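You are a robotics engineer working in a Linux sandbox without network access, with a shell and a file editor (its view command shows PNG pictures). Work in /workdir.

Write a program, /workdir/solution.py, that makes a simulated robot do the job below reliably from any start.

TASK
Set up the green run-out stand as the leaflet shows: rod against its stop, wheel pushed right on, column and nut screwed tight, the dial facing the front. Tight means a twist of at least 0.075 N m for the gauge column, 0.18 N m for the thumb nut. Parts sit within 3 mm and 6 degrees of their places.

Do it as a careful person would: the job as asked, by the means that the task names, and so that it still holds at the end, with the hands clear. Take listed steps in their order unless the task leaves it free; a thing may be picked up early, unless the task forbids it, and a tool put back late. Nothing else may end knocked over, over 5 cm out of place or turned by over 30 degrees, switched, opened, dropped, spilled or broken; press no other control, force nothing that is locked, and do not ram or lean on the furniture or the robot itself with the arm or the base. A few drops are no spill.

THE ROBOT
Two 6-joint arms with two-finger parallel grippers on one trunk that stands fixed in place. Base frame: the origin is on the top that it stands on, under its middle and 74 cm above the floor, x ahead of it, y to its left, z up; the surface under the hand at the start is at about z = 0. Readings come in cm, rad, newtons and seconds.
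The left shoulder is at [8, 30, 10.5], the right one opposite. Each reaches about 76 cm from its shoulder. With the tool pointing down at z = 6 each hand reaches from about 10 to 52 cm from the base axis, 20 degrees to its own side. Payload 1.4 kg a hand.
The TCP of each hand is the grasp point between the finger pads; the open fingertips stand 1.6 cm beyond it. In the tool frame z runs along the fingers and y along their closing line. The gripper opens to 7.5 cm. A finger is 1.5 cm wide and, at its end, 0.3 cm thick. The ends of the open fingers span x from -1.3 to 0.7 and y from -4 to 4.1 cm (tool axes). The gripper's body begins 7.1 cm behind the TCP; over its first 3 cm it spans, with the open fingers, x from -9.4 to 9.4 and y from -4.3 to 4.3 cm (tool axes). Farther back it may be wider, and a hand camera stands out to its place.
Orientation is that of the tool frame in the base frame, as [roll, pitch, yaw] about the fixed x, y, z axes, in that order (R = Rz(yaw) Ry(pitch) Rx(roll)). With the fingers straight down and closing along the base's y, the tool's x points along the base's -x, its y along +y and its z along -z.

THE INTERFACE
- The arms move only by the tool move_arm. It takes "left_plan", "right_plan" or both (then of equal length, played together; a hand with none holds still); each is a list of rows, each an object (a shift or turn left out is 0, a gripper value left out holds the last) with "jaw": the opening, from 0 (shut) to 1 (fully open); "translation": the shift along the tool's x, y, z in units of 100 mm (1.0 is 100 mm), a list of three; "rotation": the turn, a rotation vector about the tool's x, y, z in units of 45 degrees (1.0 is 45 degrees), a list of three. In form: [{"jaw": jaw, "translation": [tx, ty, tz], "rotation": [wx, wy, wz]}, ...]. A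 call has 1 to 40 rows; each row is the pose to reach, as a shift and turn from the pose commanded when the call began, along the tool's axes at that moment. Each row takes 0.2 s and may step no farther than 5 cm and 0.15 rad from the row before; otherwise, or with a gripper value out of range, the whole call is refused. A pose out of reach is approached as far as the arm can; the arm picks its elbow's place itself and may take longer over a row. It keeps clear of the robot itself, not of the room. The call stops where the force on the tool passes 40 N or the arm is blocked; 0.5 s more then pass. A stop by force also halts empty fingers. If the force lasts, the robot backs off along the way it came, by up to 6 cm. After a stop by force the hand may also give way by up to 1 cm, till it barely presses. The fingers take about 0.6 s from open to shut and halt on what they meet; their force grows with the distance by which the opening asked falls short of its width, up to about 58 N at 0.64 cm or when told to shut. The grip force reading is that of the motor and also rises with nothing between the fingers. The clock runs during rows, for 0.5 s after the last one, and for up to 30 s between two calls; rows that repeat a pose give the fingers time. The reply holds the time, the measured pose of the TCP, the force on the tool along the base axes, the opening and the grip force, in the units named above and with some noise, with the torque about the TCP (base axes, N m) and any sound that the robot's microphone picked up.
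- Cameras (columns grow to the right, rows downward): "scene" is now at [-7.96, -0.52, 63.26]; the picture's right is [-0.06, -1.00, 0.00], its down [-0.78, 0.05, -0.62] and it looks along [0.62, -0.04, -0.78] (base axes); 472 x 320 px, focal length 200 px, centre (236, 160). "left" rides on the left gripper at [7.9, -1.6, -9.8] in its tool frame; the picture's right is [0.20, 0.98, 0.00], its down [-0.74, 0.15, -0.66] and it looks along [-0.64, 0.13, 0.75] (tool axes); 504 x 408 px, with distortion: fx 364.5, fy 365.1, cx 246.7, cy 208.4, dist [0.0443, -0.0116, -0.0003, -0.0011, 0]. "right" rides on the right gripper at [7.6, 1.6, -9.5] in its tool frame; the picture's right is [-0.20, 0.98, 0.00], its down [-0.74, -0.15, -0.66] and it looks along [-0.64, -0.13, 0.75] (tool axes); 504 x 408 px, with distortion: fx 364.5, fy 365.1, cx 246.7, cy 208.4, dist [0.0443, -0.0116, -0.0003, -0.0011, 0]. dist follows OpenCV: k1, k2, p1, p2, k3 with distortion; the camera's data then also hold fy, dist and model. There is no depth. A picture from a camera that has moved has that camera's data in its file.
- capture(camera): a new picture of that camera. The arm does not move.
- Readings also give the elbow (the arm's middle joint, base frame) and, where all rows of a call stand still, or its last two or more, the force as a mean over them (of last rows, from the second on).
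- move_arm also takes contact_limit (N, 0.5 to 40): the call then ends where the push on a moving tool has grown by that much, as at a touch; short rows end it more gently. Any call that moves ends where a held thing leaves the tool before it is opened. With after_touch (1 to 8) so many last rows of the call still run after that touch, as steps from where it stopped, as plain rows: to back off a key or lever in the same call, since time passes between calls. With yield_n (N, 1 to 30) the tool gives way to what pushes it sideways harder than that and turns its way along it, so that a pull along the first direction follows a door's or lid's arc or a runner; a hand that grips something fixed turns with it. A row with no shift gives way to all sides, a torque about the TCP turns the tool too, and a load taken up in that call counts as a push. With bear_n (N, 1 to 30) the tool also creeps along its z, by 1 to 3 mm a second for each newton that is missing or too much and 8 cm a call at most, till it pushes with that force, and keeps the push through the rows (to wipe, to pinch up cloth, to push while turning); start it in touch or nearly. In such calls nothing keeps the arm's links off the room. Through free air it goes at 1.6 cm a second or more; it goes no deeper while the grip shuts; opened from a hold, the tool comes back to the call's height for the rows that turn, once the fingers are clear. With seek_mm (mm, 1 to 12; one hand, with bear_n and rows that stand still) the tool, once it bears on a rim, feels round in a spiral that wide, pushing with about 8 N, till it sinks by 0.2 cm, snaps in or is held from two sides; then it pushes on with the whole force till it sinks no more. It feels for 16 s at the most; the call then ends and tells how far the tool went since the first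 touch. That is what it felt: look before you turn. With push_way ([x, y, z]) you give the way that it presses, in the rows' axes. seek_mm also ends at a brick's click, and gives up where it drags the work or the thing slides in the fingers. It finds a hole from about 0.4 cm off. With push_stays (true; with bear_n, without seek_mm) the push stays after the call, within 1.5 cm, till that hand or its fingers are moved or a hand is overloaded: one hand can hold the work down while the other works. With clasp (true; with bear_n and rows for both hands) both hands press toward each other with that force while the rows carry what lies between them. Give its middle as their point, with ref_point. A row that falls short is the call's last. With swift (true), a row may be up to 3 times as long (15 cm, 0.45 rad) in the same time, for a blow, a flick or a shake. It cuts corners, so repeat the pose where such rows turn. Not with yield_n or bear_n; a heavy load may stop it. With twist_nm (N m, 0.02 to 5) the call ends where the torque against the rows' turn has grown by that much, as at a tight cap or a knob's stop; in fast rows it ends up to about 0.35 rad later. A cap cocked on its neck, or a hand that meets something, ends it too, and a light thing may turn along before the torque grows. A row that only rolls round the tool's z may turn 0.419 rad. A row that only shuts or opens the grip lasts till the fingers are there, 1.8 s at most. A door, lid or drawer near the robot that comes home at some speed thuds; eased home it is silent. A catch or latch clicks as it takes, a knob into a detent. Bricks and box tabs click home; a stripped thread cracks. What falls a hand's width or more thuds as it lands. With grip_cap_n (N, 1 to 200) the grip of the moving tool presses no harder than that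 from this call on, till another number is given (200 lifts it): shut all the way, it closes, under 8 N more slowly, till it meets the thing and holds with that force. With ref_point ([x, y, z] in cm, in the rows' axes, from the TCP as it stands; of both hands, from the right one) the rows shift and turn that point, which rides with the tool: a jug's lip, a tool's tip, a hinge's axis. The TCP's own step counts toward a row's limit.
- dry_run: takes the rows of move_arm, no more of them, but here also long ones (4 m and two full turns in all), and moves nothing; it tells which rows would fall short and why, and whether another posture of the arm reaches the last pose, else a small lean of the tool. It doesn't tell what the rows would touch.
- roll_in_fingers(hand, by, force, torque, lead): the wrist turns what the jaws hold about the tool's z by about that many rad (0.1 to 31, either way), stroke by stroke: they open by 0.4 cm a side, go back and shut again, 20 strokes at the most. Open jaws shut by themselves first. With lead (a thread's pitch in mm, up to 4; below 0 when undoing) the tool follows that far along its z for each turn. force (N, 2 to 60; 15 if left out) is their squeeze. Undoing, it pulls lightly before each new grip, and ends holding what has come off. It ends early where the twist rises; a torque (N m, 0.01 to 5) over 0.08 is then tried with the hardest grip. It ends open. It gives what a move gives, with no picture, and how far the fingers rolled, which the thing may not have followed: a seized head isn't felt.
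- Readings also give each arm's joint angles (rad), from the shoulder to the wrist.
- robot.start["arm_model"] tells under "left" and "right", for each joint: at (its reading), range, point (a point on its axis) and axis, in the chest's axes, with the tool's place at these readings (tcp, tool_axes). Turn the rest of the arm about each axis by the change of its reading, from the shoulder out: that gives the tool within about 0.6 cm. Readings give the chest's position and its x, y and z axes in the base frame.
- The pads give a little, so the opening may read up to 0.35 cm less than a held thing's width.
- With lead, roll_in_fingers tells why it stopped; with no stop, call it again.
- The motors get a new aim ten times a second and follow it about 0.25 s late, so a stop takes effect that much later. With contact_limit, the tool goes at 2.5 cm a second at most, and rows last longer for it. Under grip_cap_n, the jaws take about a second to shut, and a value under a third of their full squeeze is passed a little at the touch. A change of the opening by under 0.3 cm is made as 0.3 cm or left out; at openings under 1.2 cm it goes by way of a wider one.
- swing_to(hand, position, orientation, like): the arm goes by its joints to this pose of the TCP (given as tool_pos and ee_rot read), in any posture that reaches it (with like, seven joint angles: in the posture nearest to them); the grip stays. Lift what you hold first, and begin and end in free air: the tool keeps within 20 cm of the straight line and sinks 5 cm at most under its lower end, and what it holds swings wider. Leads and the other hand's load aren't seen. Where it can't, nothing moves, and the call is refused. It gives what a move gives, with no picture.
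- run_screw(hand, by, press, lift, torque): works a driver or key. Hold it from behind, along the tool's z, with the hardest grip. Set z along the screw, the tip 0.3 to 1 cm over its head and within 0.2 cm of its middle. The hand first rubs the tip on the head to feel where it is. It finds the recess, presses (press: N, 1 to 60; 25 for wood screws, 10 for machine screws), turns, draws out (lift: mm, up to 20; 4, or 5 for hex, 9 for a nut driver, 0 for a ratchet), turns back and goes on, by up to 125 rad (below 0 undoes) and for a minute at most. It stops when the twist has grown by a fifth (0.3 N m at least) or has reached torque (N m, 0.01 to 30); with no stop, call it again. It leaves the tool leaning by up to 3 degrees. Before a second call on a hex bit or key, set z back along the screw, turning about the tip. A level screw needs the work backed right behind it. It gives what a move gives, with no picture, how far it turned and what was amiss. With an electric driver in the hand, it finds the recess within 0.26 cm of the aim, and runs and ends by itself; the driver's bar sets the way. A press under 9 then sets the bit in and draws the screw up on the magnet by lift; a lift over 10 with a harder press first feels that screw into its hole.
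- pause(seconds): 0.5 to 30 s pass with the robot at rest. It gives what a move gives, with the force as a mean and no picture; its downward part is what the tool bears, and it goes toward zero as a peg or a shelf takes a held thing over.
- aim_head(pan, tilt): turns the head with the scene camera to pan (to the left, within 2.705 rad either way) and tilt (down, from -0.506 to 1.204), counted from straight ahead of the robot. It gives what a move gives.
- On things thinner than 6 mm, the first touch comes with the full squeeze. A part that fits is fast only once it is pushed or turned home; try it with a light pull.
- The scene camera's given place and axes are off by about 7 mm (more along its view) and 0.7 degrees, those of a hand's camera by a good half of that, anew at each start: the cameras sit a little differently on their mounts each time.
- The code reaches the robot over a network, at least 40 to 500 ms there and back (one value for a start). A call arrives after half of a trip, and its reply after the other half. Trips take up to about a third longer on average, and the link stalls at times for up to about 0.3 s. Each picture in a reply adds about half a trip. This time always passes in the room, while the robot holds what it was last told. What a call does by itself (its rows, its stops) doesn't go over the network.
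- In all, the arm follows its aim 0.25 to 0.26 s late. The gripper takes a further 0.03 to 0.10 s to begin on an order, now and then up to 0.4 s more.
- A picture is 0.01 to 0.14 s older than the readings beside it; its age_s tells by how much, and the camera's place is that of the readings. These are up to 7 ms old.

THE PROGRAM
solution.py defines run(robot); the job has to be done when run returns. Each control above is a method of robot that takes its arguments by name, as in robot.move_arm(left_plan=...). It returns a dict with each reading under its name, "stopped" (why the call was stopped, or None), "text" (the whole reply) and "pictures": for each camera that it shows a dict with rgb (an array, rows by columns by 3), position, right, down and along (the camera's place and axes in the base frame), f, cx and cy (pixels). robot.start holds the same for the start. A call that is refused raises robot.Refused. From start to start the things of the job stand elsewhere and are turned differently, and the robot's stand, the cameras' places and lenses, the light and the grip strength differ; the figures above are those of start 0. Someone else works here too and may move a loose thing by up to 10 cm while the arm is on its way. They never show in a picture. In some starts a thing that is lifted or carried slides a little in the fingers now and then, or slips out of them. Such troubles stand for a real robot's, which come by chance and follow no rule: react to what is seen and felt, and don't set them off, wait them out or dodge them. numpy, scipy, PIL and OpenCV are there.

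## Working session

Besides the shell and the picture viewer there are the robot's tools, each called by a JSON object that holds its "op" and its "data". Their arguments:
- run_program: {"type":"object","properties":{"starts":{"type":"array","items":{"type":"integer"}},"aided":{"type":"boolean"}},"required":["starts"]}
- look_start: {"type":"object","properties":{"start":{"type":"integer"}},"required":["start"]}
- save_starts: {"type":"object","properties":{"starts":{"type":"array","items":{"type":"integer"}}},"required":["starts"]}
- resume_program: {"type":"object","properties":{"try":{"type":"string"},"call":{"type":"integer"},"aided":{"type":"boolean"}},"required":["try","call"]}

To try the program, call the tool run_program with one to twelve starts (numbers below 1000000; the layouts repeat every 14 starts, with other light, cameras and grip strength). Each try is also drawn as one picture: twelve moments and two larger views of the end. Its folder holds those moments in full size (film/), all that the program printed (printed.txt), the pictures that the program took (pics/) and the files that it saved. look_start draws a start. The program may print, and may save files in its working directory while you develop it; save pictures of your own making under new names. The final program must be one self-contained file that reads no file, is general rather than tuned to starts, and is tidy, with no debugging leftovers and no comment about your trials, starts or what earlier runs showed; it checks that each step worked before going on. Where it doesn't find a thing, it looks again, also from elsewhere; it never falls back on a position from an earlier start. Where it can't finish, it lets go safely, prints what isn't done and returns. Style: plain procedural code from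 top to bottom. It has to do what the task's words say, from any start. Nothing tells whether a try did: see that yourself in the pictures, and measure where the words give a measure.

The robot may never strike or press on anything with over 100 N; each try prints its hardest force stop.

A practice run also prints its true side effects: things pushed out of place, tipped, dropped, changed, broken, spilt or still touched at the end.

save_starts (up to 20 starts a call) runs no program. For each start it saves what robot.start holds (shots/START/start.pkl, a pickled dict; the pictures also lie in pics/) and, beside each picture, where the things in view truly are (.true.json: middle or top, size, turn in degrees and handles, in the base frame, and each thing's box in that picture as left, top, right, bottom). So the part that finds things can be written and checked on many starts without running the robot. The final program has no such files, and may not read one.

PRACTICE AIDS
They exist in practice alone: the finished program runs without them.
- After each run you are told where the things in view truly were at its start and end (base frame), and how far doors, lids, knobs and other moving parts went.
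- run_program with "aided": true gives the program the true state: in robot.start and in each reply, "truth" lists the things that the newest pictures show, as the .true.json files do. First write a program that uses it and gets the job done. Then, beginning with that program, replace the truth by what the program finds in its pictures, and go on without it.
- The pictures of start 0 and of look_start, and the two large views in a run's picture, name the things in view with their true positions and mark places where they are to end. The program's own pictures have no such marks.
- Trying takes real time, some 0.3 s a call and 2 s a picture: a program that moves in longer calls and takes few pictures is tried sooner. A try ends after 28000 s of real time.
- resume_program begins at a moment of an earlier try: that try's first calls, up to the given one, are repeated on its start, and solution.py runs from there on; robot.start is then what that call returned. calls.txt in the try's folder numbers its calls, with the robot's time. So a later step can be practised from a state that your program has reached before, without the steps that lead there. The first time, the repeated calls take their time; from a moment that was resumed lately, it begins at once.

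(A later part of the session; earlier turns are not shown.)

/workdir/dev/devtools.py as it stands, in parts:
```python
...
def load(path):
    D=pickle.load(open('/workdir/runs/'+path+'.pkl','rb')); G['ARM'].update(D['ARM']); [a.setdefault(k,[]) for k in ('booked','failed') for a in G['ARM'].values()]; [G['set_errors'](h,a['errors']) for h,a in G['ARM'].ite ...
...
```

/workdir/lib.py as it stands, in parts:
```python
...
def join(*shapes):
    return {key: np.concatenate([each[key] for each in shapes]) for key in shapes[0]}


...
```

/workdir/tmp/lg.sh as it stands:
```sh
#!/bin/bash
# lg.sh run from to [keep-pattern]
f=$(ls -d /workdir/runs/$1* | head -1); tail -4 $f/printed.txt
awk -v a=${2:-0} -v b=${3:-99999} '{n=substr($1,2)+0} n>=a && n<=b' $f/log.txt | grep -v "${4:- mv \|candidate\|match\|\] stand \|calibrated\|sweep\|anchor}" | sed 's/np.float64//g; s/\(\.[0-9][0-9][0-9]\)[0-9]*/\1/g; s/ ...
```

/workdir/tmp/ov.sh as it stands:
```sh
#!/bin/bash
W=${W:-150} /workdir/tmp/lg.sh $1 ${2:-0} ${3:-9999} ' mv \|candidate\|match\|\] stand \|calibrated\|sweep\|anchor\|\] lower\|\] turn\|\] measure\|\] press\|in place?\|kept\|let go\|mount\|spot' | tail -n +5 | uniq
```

{"op": "run_program", "data": {"starts": [51,36,29,30,32,41], "aided": true}}

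```text
start 51: the program ran to its end; ended at 1886 s after 774 calls; force stops 0; side effects: none; picture: runs/046_start51/film.png
truly, at the start (base frame, cm): test rod middle [49.6, 31.2, 3.2], turned -98.0 degrees; turning wheel middle [42.4, 28.2, 4.2], turned -98.0 degrees; height sleeve middle [46.7, -35.4, 2.5], turned 180.0 degrees; gauge board middle [36.7, -36.0, 2.8], turned -94.0 degrees; cradle board middle [46.2, 31.7, 1.6], turned -98.0 degrees; leaflet middle [62.7, -4.2, 13.3], turned -90.0 degrees
truly, at the end (base frame, cm): dowelled vee block middle [30.0, 3.5, 4.5], turned 90.0 degrees; end stop middle [30.0, 10.0, 4.9], turned -135.0 degrees; test rod middle [30.0, -2.8, 5.9], turned -90.0 degrees; height sleeve middle [37.0, -3.5, 6.9], turned -134.0 degrees; cradle board middle [46.1, 31.7, 1.6], turned -98.0 degrees
Trying again: no hand can get at the dial.
The stand is set up.

start 36: the program ran to its end; ended at 1750 s after 836 calls; force stops 0; side effects: none; picture: runs/046_start36/film.png
truly, at the start (base frame, cm): test rod middle [46.9, 38.5, 3.2], turned -74.0 degrees; turning wheel middle [41.6, 32.8, 4.2], turned -74.0 degrees; height sleeve middle [43.8, -29.8, 2.5], turned -85.0 degrees; gauge arm middle [37.4, -18.2, 0.7], turned -88.0 degrees; dial gauge middle [45.7, -18.5, 2.1], turned 142.0 degrees; cradle board middle [43.6, 37.5, 1.6], turned -74.0 degrees; gauge board middle [32.4, -34.5, 2.8], turned -96.0 degrees; leaflet middle [60.3, -4.2, 13.3], turned -93.0 degrees
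truly, at the end (base frame, cm): dowelled vee block middle [30.0, 8.5, 4.5], turned 90.0 degrees; dowelled vee block middle [30.0, -5.5, 4.5], turned 90.0 degrees; end stop middle [30.0, 15.0, 4.9], turned 45.0 degrees; test rod middle [30.0, 2.2, 5.9], turned -90.0 degrees; height sleeve middle [37.0, 1.5, 6.9], turned -28.0 degrees; gauge arm middle [36.0, 1.5, 10.1], turned -90.0 degrees; dial gauge middle [30.0, 1.5, 12.0], turned -90.0 degrees; gauge column middle [37.0, 1.5, 7.3], turned 168.0 degrees; cradle board middle [43.5, 37.5, 1.6], turned -74.0 degrees; leaflet middle [60.3, -4.2, 13.3], turned -93.0 degrees
Trying again: the sleeve is not where it was.
The stand is set up.

start 29: the program ran to its end; ended at 2040 s after 808 calls; force stops 0; side effects: none; picture: runs/046_start29/film.png
truly, at the start (base frame, cm): end stop middle [41.6, -22.6, 3.7], turned -122.0 degrees; test rod middle [43.2, 38.0, 3.2], turned -101.0 degrees; turning wheel middle [35.8, 35.4, 4.2], turned -101.0 degrees; dial gauge middle [51.4, -35.6, 2.6], turned 23.0 degrees; gauge board middle [44.9, -24.7, 2.8], turned -122.0 degrees; cradle board middle [39.8, 38.7, 1.6], turned -101.0 degrees; leaflet middle [61.4, 11.0, 13.3], turned -89.0 degrees
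truly, at the end (base frame, cm): dowelled vee block middle [30.0, 13.5, 4.5], turned 90.0 degrees; dowelled vee block middle [30.0, -0.5, 4.5], turned -90.0 degrees; end stop middle [30.0, 20.0, 4.9], turned -124.0 degrees; test rod middle [30.0, 7.2, 5.9], turned -90.0 degrees; height sleeve middle [37.0, 6.5, 6.9], turned -101.0 degrees; gauge arm middle [36.0, 6.4, 10.1], turned -89.0 degrees; gauge column middle [37.0, 6.5, 7.3], turned -76.0 degrees; thumb nut middle [37.0, 6.5, 11.6], turned -88.0 degrees; gauge board middle [44.9, -24.7, 2.8], turned -122.0 degrees; cradle board middle [39.8, 38.7, 1.6], turned -101.0 degrees; leaflet middle [61.4, 11.0, 13.3], turned -89.0 degrees
The stand is set up.

start 30: the program ran to its end; ended at 1116 s after 373 calls; force stops 0; side effects: none; picture: runs/046_start30/film.png
truly, at the start (base frame, cm): dowelled vee block middle [54.0, 42.7, 2.3], turned 150.0 degrees; dowelled vee block middle [15.8, 49.3, 2.3], turned 4.0 degrees; end stop middle [29.2, -22.0, 3.7], turned -86.0 degrees; test rod middle [39.3, 44.8, 3.2], turned -83.0 degrees; turning wheel middle [33.2, 40.0, 4.2], turned -83.0 degrees; height sleeve middle [31.0, -30.1, 2.5], turned -89.0 degrees; gauge arm middle [43.1, -0.8, 0.7], turned -1.0 degrees; dial gauge middle [37.8, -12.3, 1.0], turned -136.0 degrees; gauge column middle [12.0, -6.7, 0.9], turned 172.0 degrees; thumb nut middle [22.3, -15.1, 0.8], turned -105.0 degrees; gauge board middle [33.2, -21.7, 2.8], turned -86.0 degrees; cradle board middle [35.9, 44.4, 1.6], turned -83.0 degrees; leaflet middle [56.9, 10.6, 13.3], turned -90.0 degrees
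truly, at the end (base frame, cm): dowelled vee block middle [25.0, 4.5, 4.5], turned 90.0 degrees; dowelled vee block middle [25.0, 18.5, 4.5], turned -90.0 degrees; end stop middle [11.2, -28.9, 0.8], turned 26.0 degrees; test rod middle [39.3, 44.8, 3.2], turned -83.0 degrees; turning wheel middle [33.2, 40.0, 4.2], turned -83.0 degrees; height sleeve middle [31.0, -30.1, 2.5], turned -89.0 degrees; gauge arm middle [43.1, -0.8, 0.7], turned -1.0 degrees; dial gauge middle [37.8, -12.3, 1.0], turned -136.0 degrees; gauge column middle [12.0, -6.7, 0.9], turned 172.0 degrees; thumb nut middle [22.3, -15.1, 0.8], turned -105.0 degrees; gauge board middle [32.8, -21.3, 2.8], turned -89.0 degrees; cradle board middle [35.9, 44.4, 1.6], turned -83.0 degrees; leaflet middle [56.9, 10.6, 13.3], turned -90.0 degrees
Trying again: the stop has slipped out of the fingers.
Trying again: the stop is nowhere to be seen.
Trying again: no hand can get at the stop.
Trying again: no hand can get at the stop.
Trying again: no hand can get at the stop.
Trying again: no hand can get at the stop.
Trying again: no hand can get at the stop.
Trying again: no hand can get at the stop.
Trying again: no hand can get at the stop.
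Trying again: no hand can get at the stop.
Trying again: no hand can get at the stop.
Trying again: no hand can get at the stop.
Stopped, as the stop could not be moved where it should go. Not done: stop, rod, wheel, column, sleeve, arm, nut, dial.

start 32: the program ran to its end; ended at 1594 s after 725 calls; force stops 0; side effects: none; picture: runs/046_start32/film.png
truly, at the start (base frame, cm): test rod middle [47.4, 11.9, 3.2], turned -101.0 degrees; leaflet middle [56.4, -28.6, 13.3], turned -88.0 degrees; cradle board middle [44.0, 12.5, 1.6], turned -101.0 degrees
truly, at the end (base frame, cm): dowelled vee block middle [30.0, -30.5, 4.5], turned -90.0 degrees; dowelled vee block middle [30.0, -16.5, 4.5], turned 90.0 degrees; end stop middle [30.0, -10.0, 4.9], turned -66.0 degrees; test rod middle [30.0, -22.8, 5.9], turned -90.0 degrees; turning wheel middle [30.0, -33.2, 5.8], turned 90.0 degrees; height sleeve middle [37.0, -23.5, 6.9], turned 80.0 degrees; gauge arm middle [36.0, -23.5, 10.1], turned -90.0 degrees; dial gauge middle [30.1, -23.6, 12.0], turned -90.0 degrees; gauge column middle [37.0, -23.5, 7.3], turned -48.0 degrees; thumb nut middle [37.0, -23.5, 11.6], turned -65.0 degrees; leaflet middle [56.4, -28.6, 13.3], turned -88.0 degrees; cradle board middle [44.2, 12.5, 1.6], turned -101.0 degrees; gauge board middle [43.0, -58.7, 2.8], turned -109.0 degrees
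Trying again: the nut is not where it was.
The stand is set up.

start 41: the program ran to its end; ended at 2293 s after 973 calls; force stops 0; side effects: none; picture: runs/046_start41/film.png
truly, at the start (base frame, cm): end stop middle [35.4, -33.0, 3.7], turned -99.0 degrees; test rod middle [39.8, 31.9, 3.2], turned -61.0 degrees; turning wheel middle [36.0, 25.2, 4.2], turned -61.0 degrees; thumb nut middle [34.1, -24.9, 0.8], turned -63.0 degrees; gauge board middle [39.3, -33.6, 2.8], turned -99.0 degrees; cradle board middle [36.8, 30.2, 1.6], turned -61.0 degrees; leaflet middle [60.0, -14.8, 13.3], turned -85.0 degrees
truly, at the end (base frame, cm): dowelled vee block middle [30.0, -10.5, 4.5], turned -90.0 degrees; dowelled vee block middle [30.0, 3.5, 4.5], turned 90.0 degrees; end stop middle [30.0, 9.9, 4.9], turned -88.0 degrees; test rod middle [30.0, -2.9, 5.9], turned -90.0 degrees; turning wheel middle [30.1, -13.3, 5.8], turned -90.0 degrees; height sleeve middle [37.0, -3.5, 6.9], turned -2.0 degrees; gauge arm middle [35.9, -3.5, 10.1], turned -90.0 degrees; dial gauge middle [30.0, -3.5, 12.0], turned -90.0 degrees; gauge column middle [37.0, -3.5, 7.3], turned 16.0 degrees; leaflet middle [60.0, -14.8, 13.3], turned -85.0 degrees
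Trying again: the left arm finds no free way.
The stop has left its socket.
Trying again: the arm has slipped out of the fingers.
The stand is set up.
```

```bash
cd /workdir && W=170 tmp/ov.sh 046_start30 | grep '^\[' | awk -F'[[ ]' '$2>165' | head -90
```

```text
[167 453s] look stop 0.782 [ 4.275 -33.379 0.941 0.01 -0.002 -0.038] ((0.222), (0.010))
[167 453s] plan stop False [] 2.814 right [ 3.922 -33.039 5.433 0.991 2.271 -0.361] False
[169 463s] stand-off stop 0.71 0.654 0.01 [ 4.644 -33.94 0.94 0. 0. 0.051]
[174 470s] gripped stop 1.5 1.58
[176 475s] trouble the stop has slipped out of the fingers
[183 490s] look stop 0.132 [ 2.414 -29.816 0.303 0.014 0.007 0.242] ((0.860), (0.015))
[183 490s] search stop 14 0 False
[187 500s] look stop 0.111 [ 2.57 -30.715 0.223 -0.001 0.011 0.207] ((1.280), (0.010))
[191 512s] search stop 25 0 False
[195 522s] look stop 0.092 [ 2.398 -31.077 0.066 0.022 -0.01 0.082] ((1.746), (0.024))
[208 566s] no route left [ 2.628 -0.275 2.033 1.458 2.405 -1.986]
[229 638s] no route right [ 0.576 -0.636 2.148 1.257 2.364 -1.113]
[235 656s] search stop 100 0.021 [-13.004 54.603 1.014 0.092 2.202 2.212]
[239 674s] look stop 0.103 [ 2.167 -30.173 -0.092 0.019 -0.018 0.231] ((1.249), (0.026))
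[258 722s] no route left [-1.127 -0.608 2.22 1.368 2.239 -1.366]
[265 752s] no route left [ 0. -0.35 1.45 1.3 1.571 0. ]
[276 782s] search stop 100 0.168 [43.706 51.452 0.733 1.562 0.085 0.046]
[281 797s] look stop 0.091 [ 2.432 -28.9 0.239 -0.019 0.001 0.018] ((1.102), (0.018))
[296 835s] no route left [ 2.043 -0.526 2.165 1.292 1.927 -1.971]
[319 892s] search stop 100 0.544 [-12.645 -42.827 0.806 0.471 -1.98 -1.951]
[319 892s] trouble the stop is nowhere to be seen
[324 910s] look stop 0.523 [-12.806 -42.803 0.804 0.448 -1.956 -1.981] ((0.156), (0.031))
[324 910s] plan stop False [] inf left [0. 0. 0. 0. 0. 0.] False
[324 910s] trouble no hand can get at the stop
[329 930s] look stop 0.549 [-12.753 -42.654 0.868 0.451 -1.961 -1.961] ((0.144), (0.014))
[329 930s] plan stop False [] inf left [0. 0. 0. 0. 0. 0.] False
[329 930s] trouble no hand can get at the stop
[334 949s] look stop 0.507 [-12.871 -42.961 0.65 0.437 -1.957 -1.993] ((0.340), (0.025))
[334 949s] plan stop False [] inf left [0. 0. 0. 0. 0. 0.] False
[334 949s] trouble no hand can get at the stop
[339 970s] look stop 0.454 [-12.939 -42.943 0.687 0.43 -1.989 -1.983] ((0.052), (0.025))
[339 970s] search stop 14 0.498 [-12.945 -42.944 0.673 0.427 -1.986 -1.988]
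[339 970s] plan stop False [] inf left [0. 0. 0. 0. 0. 0.] False
[339 970s] trouble no hand can get at the stop
[344 993s] look stop 0.527 [-12.87 -42.745 0.824 0.437 -1.97 -1.994] ((0.264), (0.016))
[344 993s] plan stop False [] inf left [0. 0. 0. 0. 0. 0.] False
[344 993s] trouble no hand can get at the stop
[349 1012s] look stop 0.547 [-12.836 -42.791 0.848 0.43 -1.969 -1.987] ((0.059), (0.002))
[349 1012s] plan stop False [] inf left [0. 0. 0. 0. 0. 0.] False
[349 1012s] trouble no hand can get at the stop
[354 1033s] look stop 0.528 [-12.822 -42.952 0.612 0.452 -1.955 -1.988] ((0.286), (0.016))
[354 1033s] plan stop False [] inf left [0. 0. 0. 0. 0. 0.] False
[354 1033s] trouble no hand can get at the stop
[360 1059s] look stop 0.542 [-12.748 -42.854 0.616 0.443 -1.959 -1.99 ] ((0.139), (0.006))
[360 1059s] plan stop False [] inf left [0. 0. 0. 0. 0. 0.] False
[360 1059s] trouble no hand can get at the stop
[366 1082s] look stop 0.487 [-12.697 -42.905 0.612 0.451 -1.973 -1.963] ((0.086), (0.021))
[366 1082s] plan stop False [] inf left [0. 0. 0. 0. 0. 0.] False
[366 1082s] trouble no hand can get at the stop
[372 1107s] look stop 0.546 [-12.692 -42.905 0.535 0.456 -1.955 -1.976] ((0.039), (0.015))
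[372 1107s] plan stop False [] inf left [0. 0. 0. 0. 0. 0.] False
[372 1107s] trouble no hand can get at the stop
```

```bash
cd /workdir && cat > dev/fin.py <<'E'
import sys,pickle,glob
for r in sys.argv[1:]:
  for d in sorted(glob.glob(f'/workdir/runs/{r}*')):
    T={}
    for f in sorted(glob.glob(d+'/shots/*.pkl'))[-40:]:
        for t in pickle.load(open(f,'rb'))[0].get('truth') or []: T[t['name']]=t
    print(d.split('/')[-1],'; '.join(f"{k.split()[-1] if 'dial' not in k else 'dial'} {v['centre']} {v['yaw']}" for k,v in T.items() if k.split()[-1] in('stop','rod','wheel','sleeve','arm','gauge','column','nut')))
E
python dev/fin.py 046; grep -n "trouble" runs/046_start{51,36,32,41}/log.txt | cut -c1-160
```

```text
046_start29 stop [30.0, 20.0, 4.9] -124.0; rod [30.0, 7.2, 5.9] -90.0; wheel [30.0, -3.2, 5.8] 90.0; sleeve [37.0, 6.5, 6.9] -101.0; arm [36.0, 6.4, 10.1] -89.0; dial [30.0, 6.3, 12.0] -90.0; column [37.0, 6.5, 7.3] -76.0; nut [37.0, 6.5, 11.6] -88.0
046_start30 stop [11.2, -28.9, 0.8] 26.0; rod [39.3, 44.8, 3.2] -83.0; wheel [33.2, 40.0, 4.2] -83.0; sleeve [31.0, -30.1, 2.5] -89.0; arm [43.1, -0.8, 0.7] -1.0; dial [37.8, -12.3, 1.0] -136.0; column [12.0, -6.7, 0.9] 172.0; nut [22.3, -15.1, 0.8] -105.0
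046_start32 stop [30.0, -10.0, 4.9] -66.0; rod [30.0, -22.8, 5.9] -90.0; wheel [30.0, -33.2, 5.8] 90.0; sleeve [37.0, -23.5, 6.9] 80.0; arm [36.0, -23.5, 10.1] -90.0; dial [30.1, -23.6, 12.0] -90.0; column [37.0, -23.5, 7.3] -48.0; nut [37.0, -23.5, 11.6] -65.0
046_start36 rod [30.0, 2.2, 5.9] -90.0; sleeve [37.0, 1.5, 6.9] -28.0; column [37.0, 1.5, 7.3] 168.0; stop [30.0, 15.0, 4.9] 45.0; wheel [30.0, -8.2, 5.8] 90.0; arm [36.0, 1.5, 10.1] -90.0; dial [30.0, 1.5, 12.0] -90.0; nut [37.0, 1.5, 11.6] -46.0
046_start41 stop [30.0, 9.9, 4.9] -88.0; rod [30.0, -2.9, 5.9] -90.0; wheel [30.1, -13.3, 5.8] -90.0; sleeve [37.0, -3.5, 6.9] -2.0; arm [35.9, -3.5, 10.1] -90.0; dial [30.0, -3.5, 12.0] -90.0; column [37.0, -3.5, 7.3] 16.0; nut [37.0, -3.5, 11.6] -134.0
046_start51 stop [30.0, 10.0, 4.9] -135.0; rod [30.0, -2.8, 5.9] -90.0; wheel [29.9, -13.2, 5.8] 90.0; column [37.0, -3.5, 7.3] -17.0; sleeve [37.0, -3.5, 6.9] -134.0; arm [36.0, -3.5, 10.1] -90.0; dial [30.0, -3.5, 12.0] -90.0; nut [37.0, -3.5, 11.6] -15.0
runs/046_start51/log.txt:1227:[705 1686s cpu218] trouble no hand can get at the dial
runs/046_start36/log.txt:797:[448 967s cpu162] trouble the sleeve is not where it was
runs/046_start32/log.txt:900:[498 1103s cpu164] trouble the nut is not where it was
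runs/046_start41/log.txt:602:[332 853s cpu165] trouble the left arm finds no free way
runs/046_start41/log.txt:1089:[609 1468s cpu212] trouble the arm has slipped out of the fingers
```

```bash
cd /workdir && grep -n "kept\|in place? stop\|inserted rod\|inserted wheel" runs/046_start41/log.txt | cut -c1-120; W=180 tmp/lg.sh 046_start41 200 290 'measure\|anchor\|match\|candidate' | grep '^\[' | sed -n 1,110p
```

```text
202:[95 282s cpu99] kept survey
261:[129 388s cpu115] kept vee
354:[183 493s cpu124] kept second vee
360:[187 503s cpu125] in place? stop 43.181 0.008
414:[219 580s cpu133] in place? stop 0.075 0.003
415:[219 580s cpu133] kept stop
464:[246 639s cpu140] inserted rod 0 -0.138
480:[257 668s cpu142] in place? stop 0.065 0.005
514:[276 711s cpu148] inserted rod 0 0.063
526:[285 734s cpu149] in place? stop 0.063 0.001
558:[303 779s cpu156] inserted rod 0 -0.091
572:[313 804s cpu157] in place? stop 0.089 0.004
580:[318 817s cpu159] kept rod
718:[395 998s cpu180] inserted wheel 0 -0.326
736:[407 1031s cpu181] in place? stop 0.307 0.038
742:[411 1041s cpu183] in place? stop 0.291 0.038
775:[429 1081s cpu188] in place? stop 0.068 0.002
789:[438 1106s cpu192] kept wheel
997:[556 1350s cpu202] kept column
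1071:[597 1440s cpu210] kept sleeve
1222:[684 1646s cpu234] kept arm
1535:[875 2049s cpu244] kept nut
1687:[962 2260s cpu276] kept dial
1694:[967 2275s cpu277] in place? stop 0.087 0.005
[200 539s] held stop [ 0.265 13.458 5.057 -0.012 -0.006 1.048]
[201 541s] mv r 2 [-0.23 12.86 9.49] lag [-0.05 0.02 0.32] [ 0.014 0.002 -0. ] F [ 1.7 2.4 -0.4] T [ 0.01 -0.01 0.04] w 1.48 53.2 
[202 543s] mv r 2 [-0.27 12.82 9.67] lag [0. 0.06 0.13] [-0.005 -0.005 -0.001] F [0. 2.2 0.5] T [ 0. -0.06 0.01] w 1.48 52.7 
[203 544s] mv r 3 [-0.27 12.8 9.23] lag [-0. 0.08 -0.09] [-0.005 0. -0.001] F [-0.4 0.1 -0.3] T [-0.05 0.05 -0.01] w 1.48 53.4 
[203 544s] lower 2.036 2.13 [ 0.001 -0.059 2.13 ] [ 0.005 -0. 0.001]
[204 546s] mv r 3 [-0.3 12.91 9.33] lag [ 0.02 0.02 -0.54] [-0.009 0.004 -0.002] F [ 0.7 0.1 -1.6] T [ 0. -0.01 0.02] w 1.48 53.1 
[204 546s] lower 1.686 2.228 [-0.008 0.052 2.228] [ 0.005 -0.004 0.001]
[205 547s] mv r 3 [-0.26 12.87 8.97] lag [-0.01 0.05 -0.54] [-0.011 0.005 -0.003] F [0.8 0.8 0.1] T [-0.04 0.01 0.03] w 1.48 53.0 
[205 547s] lower 1.322 1.871 [ 0.027 -0.001 1.871] [ 0.004 -0.003 0.001]
[206 549s] mv r 3 [-0.25 12.86 8.63] lag [-0.02 0.06 -0.55] [-0.011 0.003 -0.002] F [-0.2 -1.3 -0.1] T [0.04 0.02 0. ] w 1.48 53.3 
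[206 549s] lower 0.972 1.523 [ 0.015 -0.013 1.523] [ 0.002 0. -0. ]
[207 550s] mv r 3 [-0.26 12.94 8.38] lag [-0.01 -0.01 -0.65] [-0.011 0.004 -0.002] F [-0.5 -1.1 0.1] T [-0.01 -0.01 0.04] w 1.48 53.1 
[207 550s] lower 0.622 1.282 [0.009 0.063 1.282] [ 0.002 0. -0. ]
[208 552s] mv r 3 [-0.27 12.92 7.97] lag [-0. 0.01 -0.59] [-0.01 0.003 -0.002] F [-0.7 -0.6 0.9] T [-0.02 0.01 0.03] w 1.48 52.4 
[208 552s] lower 0.272 0.864 [-0.003 0.039 0.864] [ 0. 0.001 -0. ]
[209 553s] mv r 3 [-0.27 12.95 7.67] lag [-0. -0.02 -0.64] [-0.011 0.004 -0.002] F [0.3 0.3 0. ] T [-0.01 0.01 -0.01] w 1.48 53.5 
[209 553s] lower -0.078 0.571 [0.005 0.073 0.571] [ 0.002 0. -0. ]
[210 555s] mv r 3 [-0.31 12.97 7.21] lag [ 0.04 -0.04 -0.65] [-0.011 0.004 -0.002] F [ 0.1 -0.4 -0.6] T [-0.02 0.01 0.03] w 1.48 53.7 
[210 555s] lower -0.543 0.11 [-0.039 0.096 0.11 ] [ 0.002 0. -0. ]
[211 556s] mv r 3 [-0.28 12.93 7.12] lag [ 0.02 0.01 -1.26] [-0.016 0.008 -0.002] F [0.8 1.7 4.4] T [-0.08 -0.01 0. ] w 1.48 53.1 
[211 556s] lower -1.238 0.025 [0.009 0.077 0.025] [ 0.007 -0.004 -0. ]
[211 556s] inserted stop 0 0.025
[212 558s] mv r 5 [-0.34 12.9 7.38] lag [ 0.06 0.03 -0.25] [-0.004 0.001 -0. ] F [-2.4 -5.9 -3.1] T [ 0.06 -0.06 0.06] w 1.48 53.3 
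[213 560s] mv r 4 [-0.29 12.93 7.44] lag [ 0.01 0.01 -0.32] [-0.007 0.003 -0.001] F [-0.1 1.7 -1. ] T [-0.03 0.01 0.01] w 2.96 0.1 
[214 563s] mv r 8 [-1.02 11.65 11.22] lag [-0.04 -0.06 0.13] [-0.001 -0.001 0.001] F [-0.7 -0.7 -0.6] T [ 0.03 -0.04 -0.01] w 2.96 0.0 
[215 567s] mv r 17 [ 0.71 -26.77 30.15] lag [ 0.15 0.1 -0.18] [-0.009 0.005 0. ] F [1.4 0.6 2.2] T [-0.03 0.03 -0.06] w 2.96 0.0 
[216 575s] mv l 34 [-1.35 13.64 12.15] lag [ 0. -0.15 -0.18] [ 0.009 0.003 -0.004] F [-0.6 1. 0.1] T [-0.07 0. 0.01] w 7.46 0.0 
[218 580s] mv l 14 [ 1.54 14.51 12.21] lag [-0.11 0. 0.09] [-0.007 -0.004 -0.004] F [-1.5 0.2 -0.5] T [ 0. -0.03 0.04] w 7.46 0.0 
[219 580s] look stop 0.835 [ 0.01 13.365 2.301 -0.003 0.001 1.048] ((0.220), (0.013))
[219 580s] in place? stop 0.075 0.003
[219 580s] kept stop
[220 585s] mv l 14 [ 8.25 28.08 13.71] lag [-0.03 0.23 -0.01] [0.01 0.004 0.006] F [-0.1 -0.1 0.4] T [-0.04 0.01 0. ] w 7.46 0.2 
[222 590s] mv l 13 [-0.71 27.1 13.67] lag [ 0.04 -0.06 -0.21] [-0.005 0.001 -0.001] F [ 1. -0.3 0.9] T [ 0.02 -0.03 -0.05] w 7.46 0.1 
[223 590s] look rod 0.726 [ 3.92 46.094 3.155 1.532 0.4 0.403] ((0.160), (0.001))
[223 590s] in place? rod 36.559 0.512
[223 590s] plan rod False [] 1.405 left [ 9.317 36.501 3.689 1.508 2.579 -0.132] False
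[224 598s] mv l 23 [ 8.96 37.23 7.92] lag [-0.03 -0.05 0.2 ] [ 0. -0.004 0.001] F [-2.1 0.6 0.2] T [-0.01 0.01 -0.01] w 2.65 0.0 
[225 598s] stand-off rod 0.69 0.041 0.002 [ 3.914 46.082 3.182 1.534 0.4 0.4 ]
[226 600s] mv l 3 [ 9.09 36.95 6.54] lag [-0.04 -0.05 -0.09] [-0.002 0.001 -0.001] F [0.3 0.3 0.6] T [-0.01 -0.01 0. ] w 2.65 0.2 
[227 602s] mv l 6 [ 9.26 36.56 3.73] lag [ 0.02 -0.08 -0.04] [-0.001 0.002 -0. ] F [ 0.6 -0.1 0.9] T [-0.01 0.02 -0.01] w 2.65 0.1 
[228 604s] mv l 4 [ 9.23 36.54 3.62] lag [0.03 0.02 0.11] [0.001 0.001 0. ] F [2. 0.4 0.1] T [-0.02 0.05 0. ] w 1.17 53.6 
[228 604s] gripped rod 1.17 1.2
[229 606s] mv l 5 [ 8.92 36.45 5.02] lag [0.36 0.02 0.97] [ 0. -0.026 0.001] F [ 0.7 0.6 -3.5] T [0. 0.01 0.01] w 1.17 52.8 
[230 607s] mv l 3 [ 9.42 36.41 6.2 ] lag [-0.13 0.07 -0.21] [ 0.005 0.006 -0.001] F [ 1.5 -0.1 -2.4] T [0.03 0.03 0.03] w 1.17 52.8 
[231 612s] mv l 21 [-0.36 1.88 9.31] lag [ 0.24 -0.2 0.06] [-0.01 0.002 0.002] F [ 3.4 -5.8 0.5] T [0.11 0.03 0.06] w 1.17 52.7 
[232 620s] mv r 17 [-14.11 -8.51 16.44] lag [ 0.09 -0.03 0.1 ] [-0.003 0.001 -0.002] F [ 0.3 0. -2.8] T [0.04 0.01 0.02] w 7.46 0.0 
[234 620s] held rod [-0.249 12.512 8.833 1.332 1.024 -1.019]
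[235 622s] mv l 2 [-0.27 1.48 8.9 ] lag [ 0.09 -0.1 0.29] [-0.013 -0.009 -0. ] F [-1.8 1.1 -1.1] T [ 0.02 0.01 -0.03] w 1.17 53.5 
[236 624s] mv l 2 [-0.14 1.29 9.04] lag [-0.04 0.09 0.15] [-0.003 -0.003 -0.001] F [ 0.3 -0.1 -2. ] T [-0.02 0. -0.03] w 1.17 53.1 
[237 625s] mv l 2 [-0.15 1.31 9.15] lag [-0.04 0.07 0.04] [-0. 0.003 -0. ] F [ 1.5 -2.4 -0.8] T [0.04 0.02 0.01] w 1.17 52.8 
[238 627s] mv l 3 [-0.12 1.43 8.6 ] lag [-0.06 -0.05 -0.03] [-0. 0.001 0. ] F [-2.9 4.1 -3.9] T [-0.02 -0.05 0.08] w 1.17 53.1 
[238 627s] lower 2.183 2.219 [0.062 0.054 2.219] [ 0. -0.001 -0. ]
[239 628s] mv l 3 [-0.14 1.38 8.48] lag [-0.08 -0.03 -0.26] [0.003 0.004 0. ] F [ 0.5 -1.3 -0.5] T [0.05 0.03 0.03] w 1.17 53.2 
[239 628s] lower 1.833 2.068 [0.04 0.005 2.068] [-0.003 -0.003 -0. ]
[240 630s] mv l 3 [-0.21 1.38 8.12] lag [-0.03 -0.03 -0.27] [0.004 0.006 0.002] F [ 0.4 -1.3 -2.5] T [ 0.05 0. -0.01] w 1.17 52.9 
[240 630s] lower 1.483 1.708 [-0.006 0.002 1.708] [-0.003 -0.003 -0.002]
[241 631s] mv l 3 [-0.14 1.39 7.8 ] lag [-0.09 -0.04 -0.31] [0.008 0.01 0.001] F [ 0.3 0.2 -0.1] T [0.05 0.04 0.03] w 1.17 53.4 
[241 631s] lower 1.133 1.359 [0.043 0.01 1.359] [-0.005 -0.005 0. ]
[242 633s] mv l 3 [-0.12 1.37 7.58] lag [-0.1 -0.03 -0.44] [0.01 0.01 0.001] F [ 0.6 -0.8 -1.8] T [0.04 0.02 0.06] w 1.17 53.0 
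[242 633s] lower 0.783 1.119 [ 0.055 -0.007 1.119] [-0.007 -0.005 0. ]
[243 634s] mv l 3 [-0.17 1.36 7.16] lag [-0.05 -0.01 -0.37] [0.01 0.01 0.002] F [ 0.1 -0.1 -1.6] T [0.03 0.02 0. ] w 1.17 53.2 
[243 634s] lower 0.433 0.699 [ 0.018 -0.018 0.699] [-0.007 -0.005 -0.001]
[244 636s] mv l 3 [-0.14 1.35 6.75] lag [-0.09 -0. -0.41] [0.012 0.012 0.002] F [-0.1 -2.2 0.3] T [0.06 0.04 0.01] w 1.17 52.8 
[244 636s] lower -0.018 0.269 [ 0.049 -0.03 0.269] [-0.009 -0.007 -0. ]
[245 637s] mv l 3 [-0.16 1.38 6.37] lag [-0.07 -0.03 -0.7 ] [0.01 0.012 0.002] F [ 1.5 -2.7 1.9] T [ 0.19 0.11 -0.03] w 1.17 52.7 
[245 637s] lower -0.683 -0.09 [ 0.032 -0.001 -0.09 ] [-0.007 -0.007 -0. ]
[246 639s] mv l 3 [-0.14 1.37 6.32] lag [-0.09 -0.03 -1.5 ] [0.01 0.018 0.001] F [ 0.2 -3.4 5.9] T [0.12 0.1 0.01] w 1.17 53.0 
[246 639s] lower -1.528 -0.138 [ 0.043 -0.009 -0.138] [-0.007 -0.013 0.001]
[246 639s] inserted rod 0 -0.138
[247 642s] mv l 12 [-0.12 1.81 6.52] lag [-0.07 0.35 -0.25] [0.022 0.007 0.003] F [-0.5 1.8 -1.7] T [-0.04 -0.05 -0.03] w 1.17 52.7 
[247 642s] press 1.5 0.108 [-0. -0.108 0.255] [0.011 0.001 0.005] [-0.001 0.005 -0.009 0.011 -0.004 -0. ]
[248 645s] mv l 12 [-0.24 2.12 6.43] lag [ 0.01 0.36 -0.2 ] [ 0.021 -0.003 0.003] F [ 1.1 -1.7 -2. ] T [-0.02 0.04 0. ] w 1.17 53.5 
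[248 645s] press 1.25 -0.191 [-0.081 0.191 0.049] [0.001 0.01 0.002] [-0.002 -0.001 0.001 0.001 -0.007 -0.003]
[249 649s] mv l 12 [-0.19 2.46 6.37] lag [-0.01 0.21 -0.15] [ 0.014 -0. 0.004] F [ 0.6 -2.7 -2.3] T [0.02 0.09 0.02] w 1.17 53.5 
[249 649s] press 1.042 -0.536 [0.012 0.536 0.031] [ 0.004 0.002 -0.002] [-0. -0.002 0.006 -0.005 -0.003 -0.004]
[250 651s] mv l 5 [-0.14 2.48 6.34] lag [-0.05 -0.02 0.04] [ 0.005 -0. 0. ] F [-1.1 -1.9 -2.5] T [0. 0. 0.02] w 1.17 53.2 
[251 652s] mv l 4 [0.02 2.38 6.54] lag [-0.21 0.08 -0.17] [0.009 0.01 0. ] F [ 1.1 -0.2 -0.5] T [0.05 0.04 0. ] w 2.57 0.1 
[252 655s] mv l 8 [-1.12 3.23 10.98] lag [-0.23 -0.01 -0.33] [ 0.012 0.009 -0.003] F [-0.1 0.2 -0.4] T [ 0.01 -0.01 0.01] w 2.57 0.1 
[253 660s] mv r 18 [ 0.75 -26.81 29.85] lag [-0.04 -0.05 0.1 ] [0.008 0.001 0.005] F [-0.5 1.5 -2. ] T [ 0.02 -0.08 -0.06] w 7.46 0.2 
[254 664s] mv l 14 [ 2.2 15.89 11.94] lag [-0.03 0.16 -0.38] [-0. 0.013 -0.004] F [-0.2 0. -0.6] T [ 0.03 -0.03 0.01] w 7.49 0.1 
[256 668s] mv l 11 [-2.95 13.56 11.85] lag [ 0.03 -0.07 0.21] [ 0.003 -0.014 0.007] F [ 0.7 -1. 0.6] T [ 0.02 0.01 -0.02] w 7.49 0.0 
[257 668s] look stop 0.821 [ 0.013 13.36 2.289 -0.005 0.003 1.128] ((0.012), (0.002))
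[257 668s] in place? stop 0.065 0.005
[258 673s] mv l 17 [ 0.76 33.76 31.41] lag [ 0.09 -0.02 -0.03] [-0.004 0.001 0.002] F [-1. 0.8 -3.7] T [ 0.03 -0.05 0. ] w 7.49 0.1 
[259 677s] mv r 12 [-1.88 -5.19 15.72] lag [ 0.06 0.13 -0.19] [-0.002 0.002 0.005] F [-5.7 -2.6 -3.8] T [ 0.01 -0.05 -0.06] w 7.46 0.0 
[261 682s] mv r 16 [ -0.02 -12.84 17.93] lag [-0.16 -0.14 -0.07] [ 0.002 -0.007 -0.004] F [ 0.2 0.5 -0.5] T [ 0.03 0.02 -0.02] w 7.46 0.1 
[262 682s] look rod 0.502 [ 0.079 13.641 5.934 1.325 1.012 -1.02 ] ((0.505), (0.003))
[262 682s] in place? rod 1.045 0.006
[262 682s] plan rod False [] 1.23 right [ 0.013 2.094 5.738 -2.026 2.038 0.359] False
[263 690s] mv r 14 [-0.1 0.5 10.02] lag [ 0.11 0.05 -0.06] [-0.005 0.004 -0.001] F [-1.5 -1. 0. ] T [-0.02 0.01 -0.01] w 2.6 0.0 
[264 690s] stand-off rod 0.721 0.047 0.003 [ 0.056 13.685 5.934 1.323 1.014 -1.017]
[265 692s] mv r 3 [0.08 1.17 8.51] lag [-0.05 0.01 -0.15] [-0.005 0.006 0. ] F [-0.1 -0.7 0.7] T [-0.02 -0.03 -0.01] w 2.6 0.0 
[266 693s] mv r 2 [-0.07 1.16 8.24] lag [0.1 0.01 0.13] [ 0.006 -0.004 -0.002] F [-1.4 -1.4 -1.1] T [ 0.02 -0.01 -0.03] w 2.6 0.0 
[267 694s] mv r 2 [0.04 1.26 8.35] lag [-0.01 -0.08 0.02] [ 0.006 -0.002 -0.001] F [-0.3 -0.5 -0.3] T [ 0.01 -0.02 -0.01] w 2.6 0.0 
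[268 696s] mv r 5 [0.23 2.09 5.88] lag [-0.2 0.04 -0.14] [-0.008 0.005 -0.002] F [ 0.6 -0.7 0.4] T [-0.01 0.01 0.01] w 2.6 0.1 
[269 697s] mv r 2 [-0.05 2.05 5.63] lag [0.08 0.08 0.11] [ 0.002 -0.002 0.005] F [-1.3 -0.6 -1. ] T [0.03 0. 0.02] w 2.6 0.1 
[270 699s] mv r 2 [0.04 2.07 5.72] lag [-0.01 0.06 0.02] [-0. 0.001 -0. ] F [-0.3 -2. -0.8] T [-0.01 -0.01 -0.02] w 2.6 0.0 
[271 700s] mv r 4 [0.01 2.11 5.71] lag [ 0.03 -0.04 0. ] [0. 0. 0.] F [ 0.1 -1.5 0.2] T [0.02 0.01 0.02] w 1.2 52.9 
[271 700s] gripped rod 1.2 1.2
[272 707s] mv l 17 [-12.42 8.14 15.05] lag [ 0.06 0.15 -0.16] [-0. 0.005 -0.002] F [-0.6 0.7 -1.1] T [ 0.01 0. -0.05] w 7.49 0.0 
[274 707s] held rod [-0.127 13.22 5.957 1.23 -1.212 1.209]
[275 710s] mv r 3 [0.11 1.74 5.64] lag [-0.1 -0.82 -0.56] [-0.012 0.002 -0.007] F [2.4 3.9 4.8] T [-0.14 0.06 -0.05] w 1.2 52.4 
[275 710s] lower -0.64 0.051 [0.014 0.815 0.051] [ 0.012 -0.002 0.007]
[276 711s] mv r 3 [0.1 1.75 5.58] lag [-0.09 -0.83 -1.27] [-0.019 0.007 -0.006] F [1.8 2.3 9. ] T [-0.22 0.05 -0.03] w 1.2 52.5 
[276 711s] lower -1.414 0.063 [0.016 0.822 0.063] [ 0.019 -0.007 0.006]
[276 711s] inserted rod 0 0.063
[277 714s] mv r 12 [0.01 2.32 5.7 ] lag [-0. 0.11 0.31] [ 0.012 -0.002 0. ] F [-3.1 -2.7 -0.2] T [-0.08 0.01 0.02] w 1.2 53.4 
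[277 714s] press 1.5 -0.846 [-0.066 0.846 0.025] [0.005 0.002 0.005] [ 0.003 0.006 -0.012 0.015 0.005 0.005]
[278 716s] mv r 5 [-0.02 2.36 5.68] lag [ 0.04 -0.04 0.02] [ 0.003 -0.002 -0.003] F [-4.7 -6.5 0.6] T [ 0.2 -0.01 0.02] w 1.2 52.9 
[279 718s] mv r 4 [0.02 2.38 5.71] lag [-0.01 -0.06 -0.01] [ 0.003 -0.002 -0.003] F [-0.3 -0.4 -0.3] T [0. 0.01 0.04] w 2.6 0.1 
```

```bash
cd /workdir && python tmp/sh.py 046_start41 2.5 3 -c stop,100 255 257 284 285 312 313; python - <<'E'
import pickle,glob
for f in sorted(glob.glob('/workdir/runs/046_start41/shots/*.pkl')):
    n=int(f[-8:-4])
    if 215<n<440:
        s=pickle.load(open(f,'rb'))[0]
        print(n,[(t['name'].split()[-1],t['centre'],t['yaw']) for t in s['truth'] or [] if t['name'] in('end stop','test rod','turning wheel')])
E
```

```text
217 [('stop', [30.0, 9.9, 4.9], -86.0), ('rod', [39.8, 31.9, 3.2], -61.0), ('wheel', [36.0, 25.2, 4.2], -61.0)]
219 [('stop', [30.0, 9.9, 4.9], -86.0), ('rod', [39.8, 31.9, 3.2], -61.0), ('wheel', [36.0, 25.2, 4.2], -61.0)]
221 [('stop', [30.0, 9.9, 4.9], -86.0), ('rod', [39.8, 31.9, 3.2], -61.0), ('wheel', [36.0, 25.2, 4.2], -61.0)]
223 [('stop', [30.0, 9.9, 4.9], -86.0), ('rod', [39.8, 31.9, 3.2], -61.0), ('wheel', [36.0, 25.2, 4.2], -61.0)]
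225 [('stop', [30.0, 9.9, 4.9], -86.0), ('rod', [39.8, 31.9, 3.2], -61.0), ('wheel', [36.0, 25.2, 4.2], -61.0)]
233 [('stop', [30.0, 9.9, 4.9], -86.0), ('rod', [29.7, -3.0, 8.7], -90.0), ('wheel', [36.0, 25.2, 4.2], -61.0)]
234 [('stop', [30.0, 9.9, 4.9], -86.0), ('rod', [29.7, -3.0, 8.7], -90.0), ('wheel', [36.0, 25.2, 4.2], -61.0)]
255 [('stop', [30.0, 9.9, 4.9], -87.0), ('rod', [30.0, -4.4, 5.9], -90.0), ('wheel', [36.0, 25.2, 4.2], -61.0)]
257 [('stop', [30.0, 9.9, 4.9], -87.0), ('rod', [30.0, -4.4, 5.9], -90.0), ('wheel', [36.0, 25.2, 4.2], -61.0)]
260 [('stop', [30.0, 9.9, 4.9], -87.0), ('rod', [30.0, -4.4, 5.9], -90.0)]
262 [('stop', [30.0, 9.9, 4.9], -87.0), ('rod', [30.0, -4.4, 5.9], -90.0), ('wheel', [36.0, 25.2, 4.2], -61.0)]
264 [('stop', [30.0, 9.9, 4.9], -87.0), ('rod', [30.0, -4.4, 5.9], -90.0), ('wheel', [36.0, 25.2, 4.2], -61.0)]
273 [('stop', [30.0, 9.9, 4.9], -87.0), ('rod', [30.0, -4.4, 5.9], -90.0), ('wheel', [36.0, 25.2, 4.2], -61.0)]
274 [('stop', [30.0, 9.9, 4.9], -87.0), ('rod', [30.0, -4.4, 5.9], -90.0), ('wheel', [36.0, 25.2, 4.2], -61.0)]
283 [('stop', [30.0, 9.9, 4.9], -87.0), ('rod', [30.0, -4.2, 5.9], -90.0), ('wheel', [36.0, 25.2, 4.2], -61.0)]
285 [('stop', [30.0, 9.9, 4.9], -87.0), ('rod', [30.0, -4.2, 5.9], -90.0), ('wheel', [36.0, 25.2, 4.2], -61.0)]
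288 [('stop', [30.0, 9.9, 4.9], -87.0), ('rod', [30.0, -4.2, 5.9], -90.0), ('wheel', [36.0, 25.2, 4.2], -61.0)]
290 [('stop', [30.0, 9.9, 4.9], -87.0), ('rod', [30.0, -4.2, 5.9], -90.0), ('wheel', [36.0, 25.2, 4.2], -61.0)]
292 [('stop', [30.0, 9.9, 4.9], -87.0), ('rod', [30.0, -4.2, 5.9], -90.0), ('wheel', [36.0, 25.2, 4.2], -61.0)]
301 [('stop', [30.0, 9.9, 4.9], -87.0), ('rod', [30.0, -4.2, 5.9], -90.0), ('wheel', [36.0, 25.2, 4.2], -61.0)]
302 [('stop', [30.0, 9.9, 4.9], -87.0), ('rod', [30.0, -4.2, 5.9], -90.0), ('wheel', [36.0, 25.2, 4.2], -61.0)]
311 [('stop', [30.0, 9.9, 4.9], -87.0), ('rod', [30.0, -3.0, 5.9], -90.0), ('wheel', [36.0, 25.2, 4.2], -61.0)]
313 [('stop', [30.0, 9.9, 4.9], -87.0), ('rod', [30.0, -3.0, 5.9], -90.0), ('wheel', [36.0, 25.2, 4.2], -61.0)]
316 [('stop', [30.0, 9.9, 4.9], -87.0), ('rod', [30.0, -3.0, 5.9], -90.0)]
318 [('stop', [30.0, 9.9, 4.9], -87.0), ('rod', [30.0, -3.0, 5.9], -90.0), ('wheel', [36.0, 25.2, 4.2], -61.0)]
321 [('stop', [30.0, 9.9, 4.9], -87.0), ('rod', [30.0, -3.0, 5.9], -90.0), ('wheel', [36.0, 25.2, 4.2], -61.0)]
323 [('stop', [30.0, 9.9, 4.9], -87.0), ('rod', [30.0, -3.0, 5.9], -90.0), ('wheel', [36.0, 25.2, 4.2], -61.0)]
325 [('stop', [30.0, 9.9, 4.9], -87.0), ('rod', [30.0, -3.0, 5.9], -90.0), ('wheel', [36.0, 25.2, 4.2], -61.0)]
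334 [('stop', [30.0, 9.9, 4.9], -87.0), ('rod', [30.0, -3.0, 5.9], -90.0), ('wheel', [17.5, 33.1, 4.3], 59.0)]
346 [('stop', [30.0, 9.9, 4.9], -87.0), ('rod', [30.0, -3.0, 5.9], -90.0), ('wheel', [17.9, 33.4, 0.9], 70.0)]
348 [('stop', [30.0, 9.9, 4.9], -87.0), ('rod', [30.0, -3.0, 5.9], -90.0), ('wheel', [17.9, 33.4, 0.9], 70.0)]
350 [('stop', [30.0, 9.9, 4.9], -87.0), ('rod', [30.0, -3.0, 5.9], -90.0), ('wheel', [17.9, 33.4, 0.9], 70.0)]
357 [('stop', [30.0, 9.9, 4.9], -87.0), ('rod', [30.0, -3.0, 5.9], -90.0), ('wheel', [15.8, 1.1, 4.4], -103.0)]
369 [('stop', [30.0, 9.9, 4.9], -87.0), ('rod', [30.0, -3.0, 5.9], -90.0), ('wheel', [16.4, 1.0, 2.0], -101.0)]
371 [('stop', [30.0, 9.9, 4.9], -87.0), ('rod', [30.0, -3.0, 5.9], -90.0), ('wheel', [16.4, 1.0, 2.0], -101.0)]
374 [('stop', [30.0, 9.9, 4.9], -87.0), ('rod', [30.0, -3.0, 5.9], -90.0), ('wheel', [16.4, 1.0, 2.0], -101.0)]
384 [('stop', [30.0, 9.9, 4.9], -87.0), ('rod', [30.0, -3.0, 5.9], -90.0), ('wheel', [30.1, -17.3, 6.0], -89.0)]
385 [('stop', [30.0, 9.9, 4.9], -87.0), ('rod', [30.0, -3.0, 5.9], -90.0), ('wheel', [30.1, -17.3, 6.0], -89.0)]
405 [('stop', [30.0, 10.0, 4.9], -87.0), ('rod', [30.0, -2.8, 5.9], -90.0), ('wheel', [30.0, -13.2, 5.8], -90.0)]
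407 [('stop', [30.0, 10.0, 4.9], -87.0), ('rod', [30.0, -2.8, 5.9], -90.0), ('wheel', [30.0, -13.2, 5.8], -90.0)]
409 [('stop', [30.0, 10.0, 4.9], -87.0), ('rod', [30.0, -2.8, 5.9], -90.0), ('wheel', [30.0, -13.2, 5.8], -90.0)]
411 [('stop', [30.0, 10.0, 4.9], -87.0), ('rod', [30.0, -2.8, 5.9], -90.0), ('wheel', [30.0, -13.2, 5.8], -90.0)]
413 [('stop', [30.0, 10.0, 4.9], -87.0), ('rod', [30.0, -2.8, 5.9], -90.0), ('wheel', [30.0, -13.2, 5.8], -90.0)]
418 [('stop', [30.0, 10.0, 4.9], -87.0), ('rod', [30.0, -2.8, 5.9], -90.0), ('wheel', [30.0, -13.2, 5.8], -90.0)]
419 [('stop', [30.0, 10.0, 4.9], -87.0), ('rod', [30.0, -2.8, 5.9], -90.0), ('wheel', [30.0, -13.2, 5.8], -90.0)]
427 [('stop', [30.0, 9.9, 4.9], -88.0), ('rod', [30.0, -2.9, 5.9], -90.0), ('wheel', [30.1, -13.3, 5.8], -90.0)]
429 [('stop', [30.0, 9.9, 4.9], -88.0), ('rod', [30.0, -2.9, 5.9], -90.0), ('wheel', [30.1, -13.3, 5.8], -90.0)]
432 [('stop', [30.0, 9.9, 4.9], -88.0), ('rod', [30.0, -2.9, 5.9], -90.0), ('wheel', [30.1, -13.3, 5.8], -90.0)]
434 [('stop', [30.0, 9.9, 4.9], -88.0), ('rod', [30.0, -2.9, 5.9], -90.0), ('wheel', [30.1, -13.3, 5.8], -90.0)]
436 [('stop', [30.0, 9.9, 4.9], -88.0), ('rod', [30.0, -2.9, 5.9], -90.0), ('wheel', [30.1, -13.3, 5.8], -90.0)]
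438 [('stop', [30.0, 9.9, 4.9], -88.0), ('rod', [30.0, -2.9, 5.9], -90.0), ('wheel', [30.1, -13.3, 5.8], -90.0)]Traceback (most recent call last):
  File "/workdir/tmp/sh.py", line 12, in <module>
    s,W,A=pickle.load(open(f'{d}/shots/{n:04d}.pkl','rb'))[:3]; s['images']={}; S.ARM.update(A); S.WHERE.clear(); S.WHERE.update(W)
                      ~~~~^^^^^^^^^^^^^^^^^^^^^^^^^^^^^^^
FileNotFoundError: [Errno 2] No such file or directory: '/workdir/runs/046_start41/shots/0284.pkl'
```

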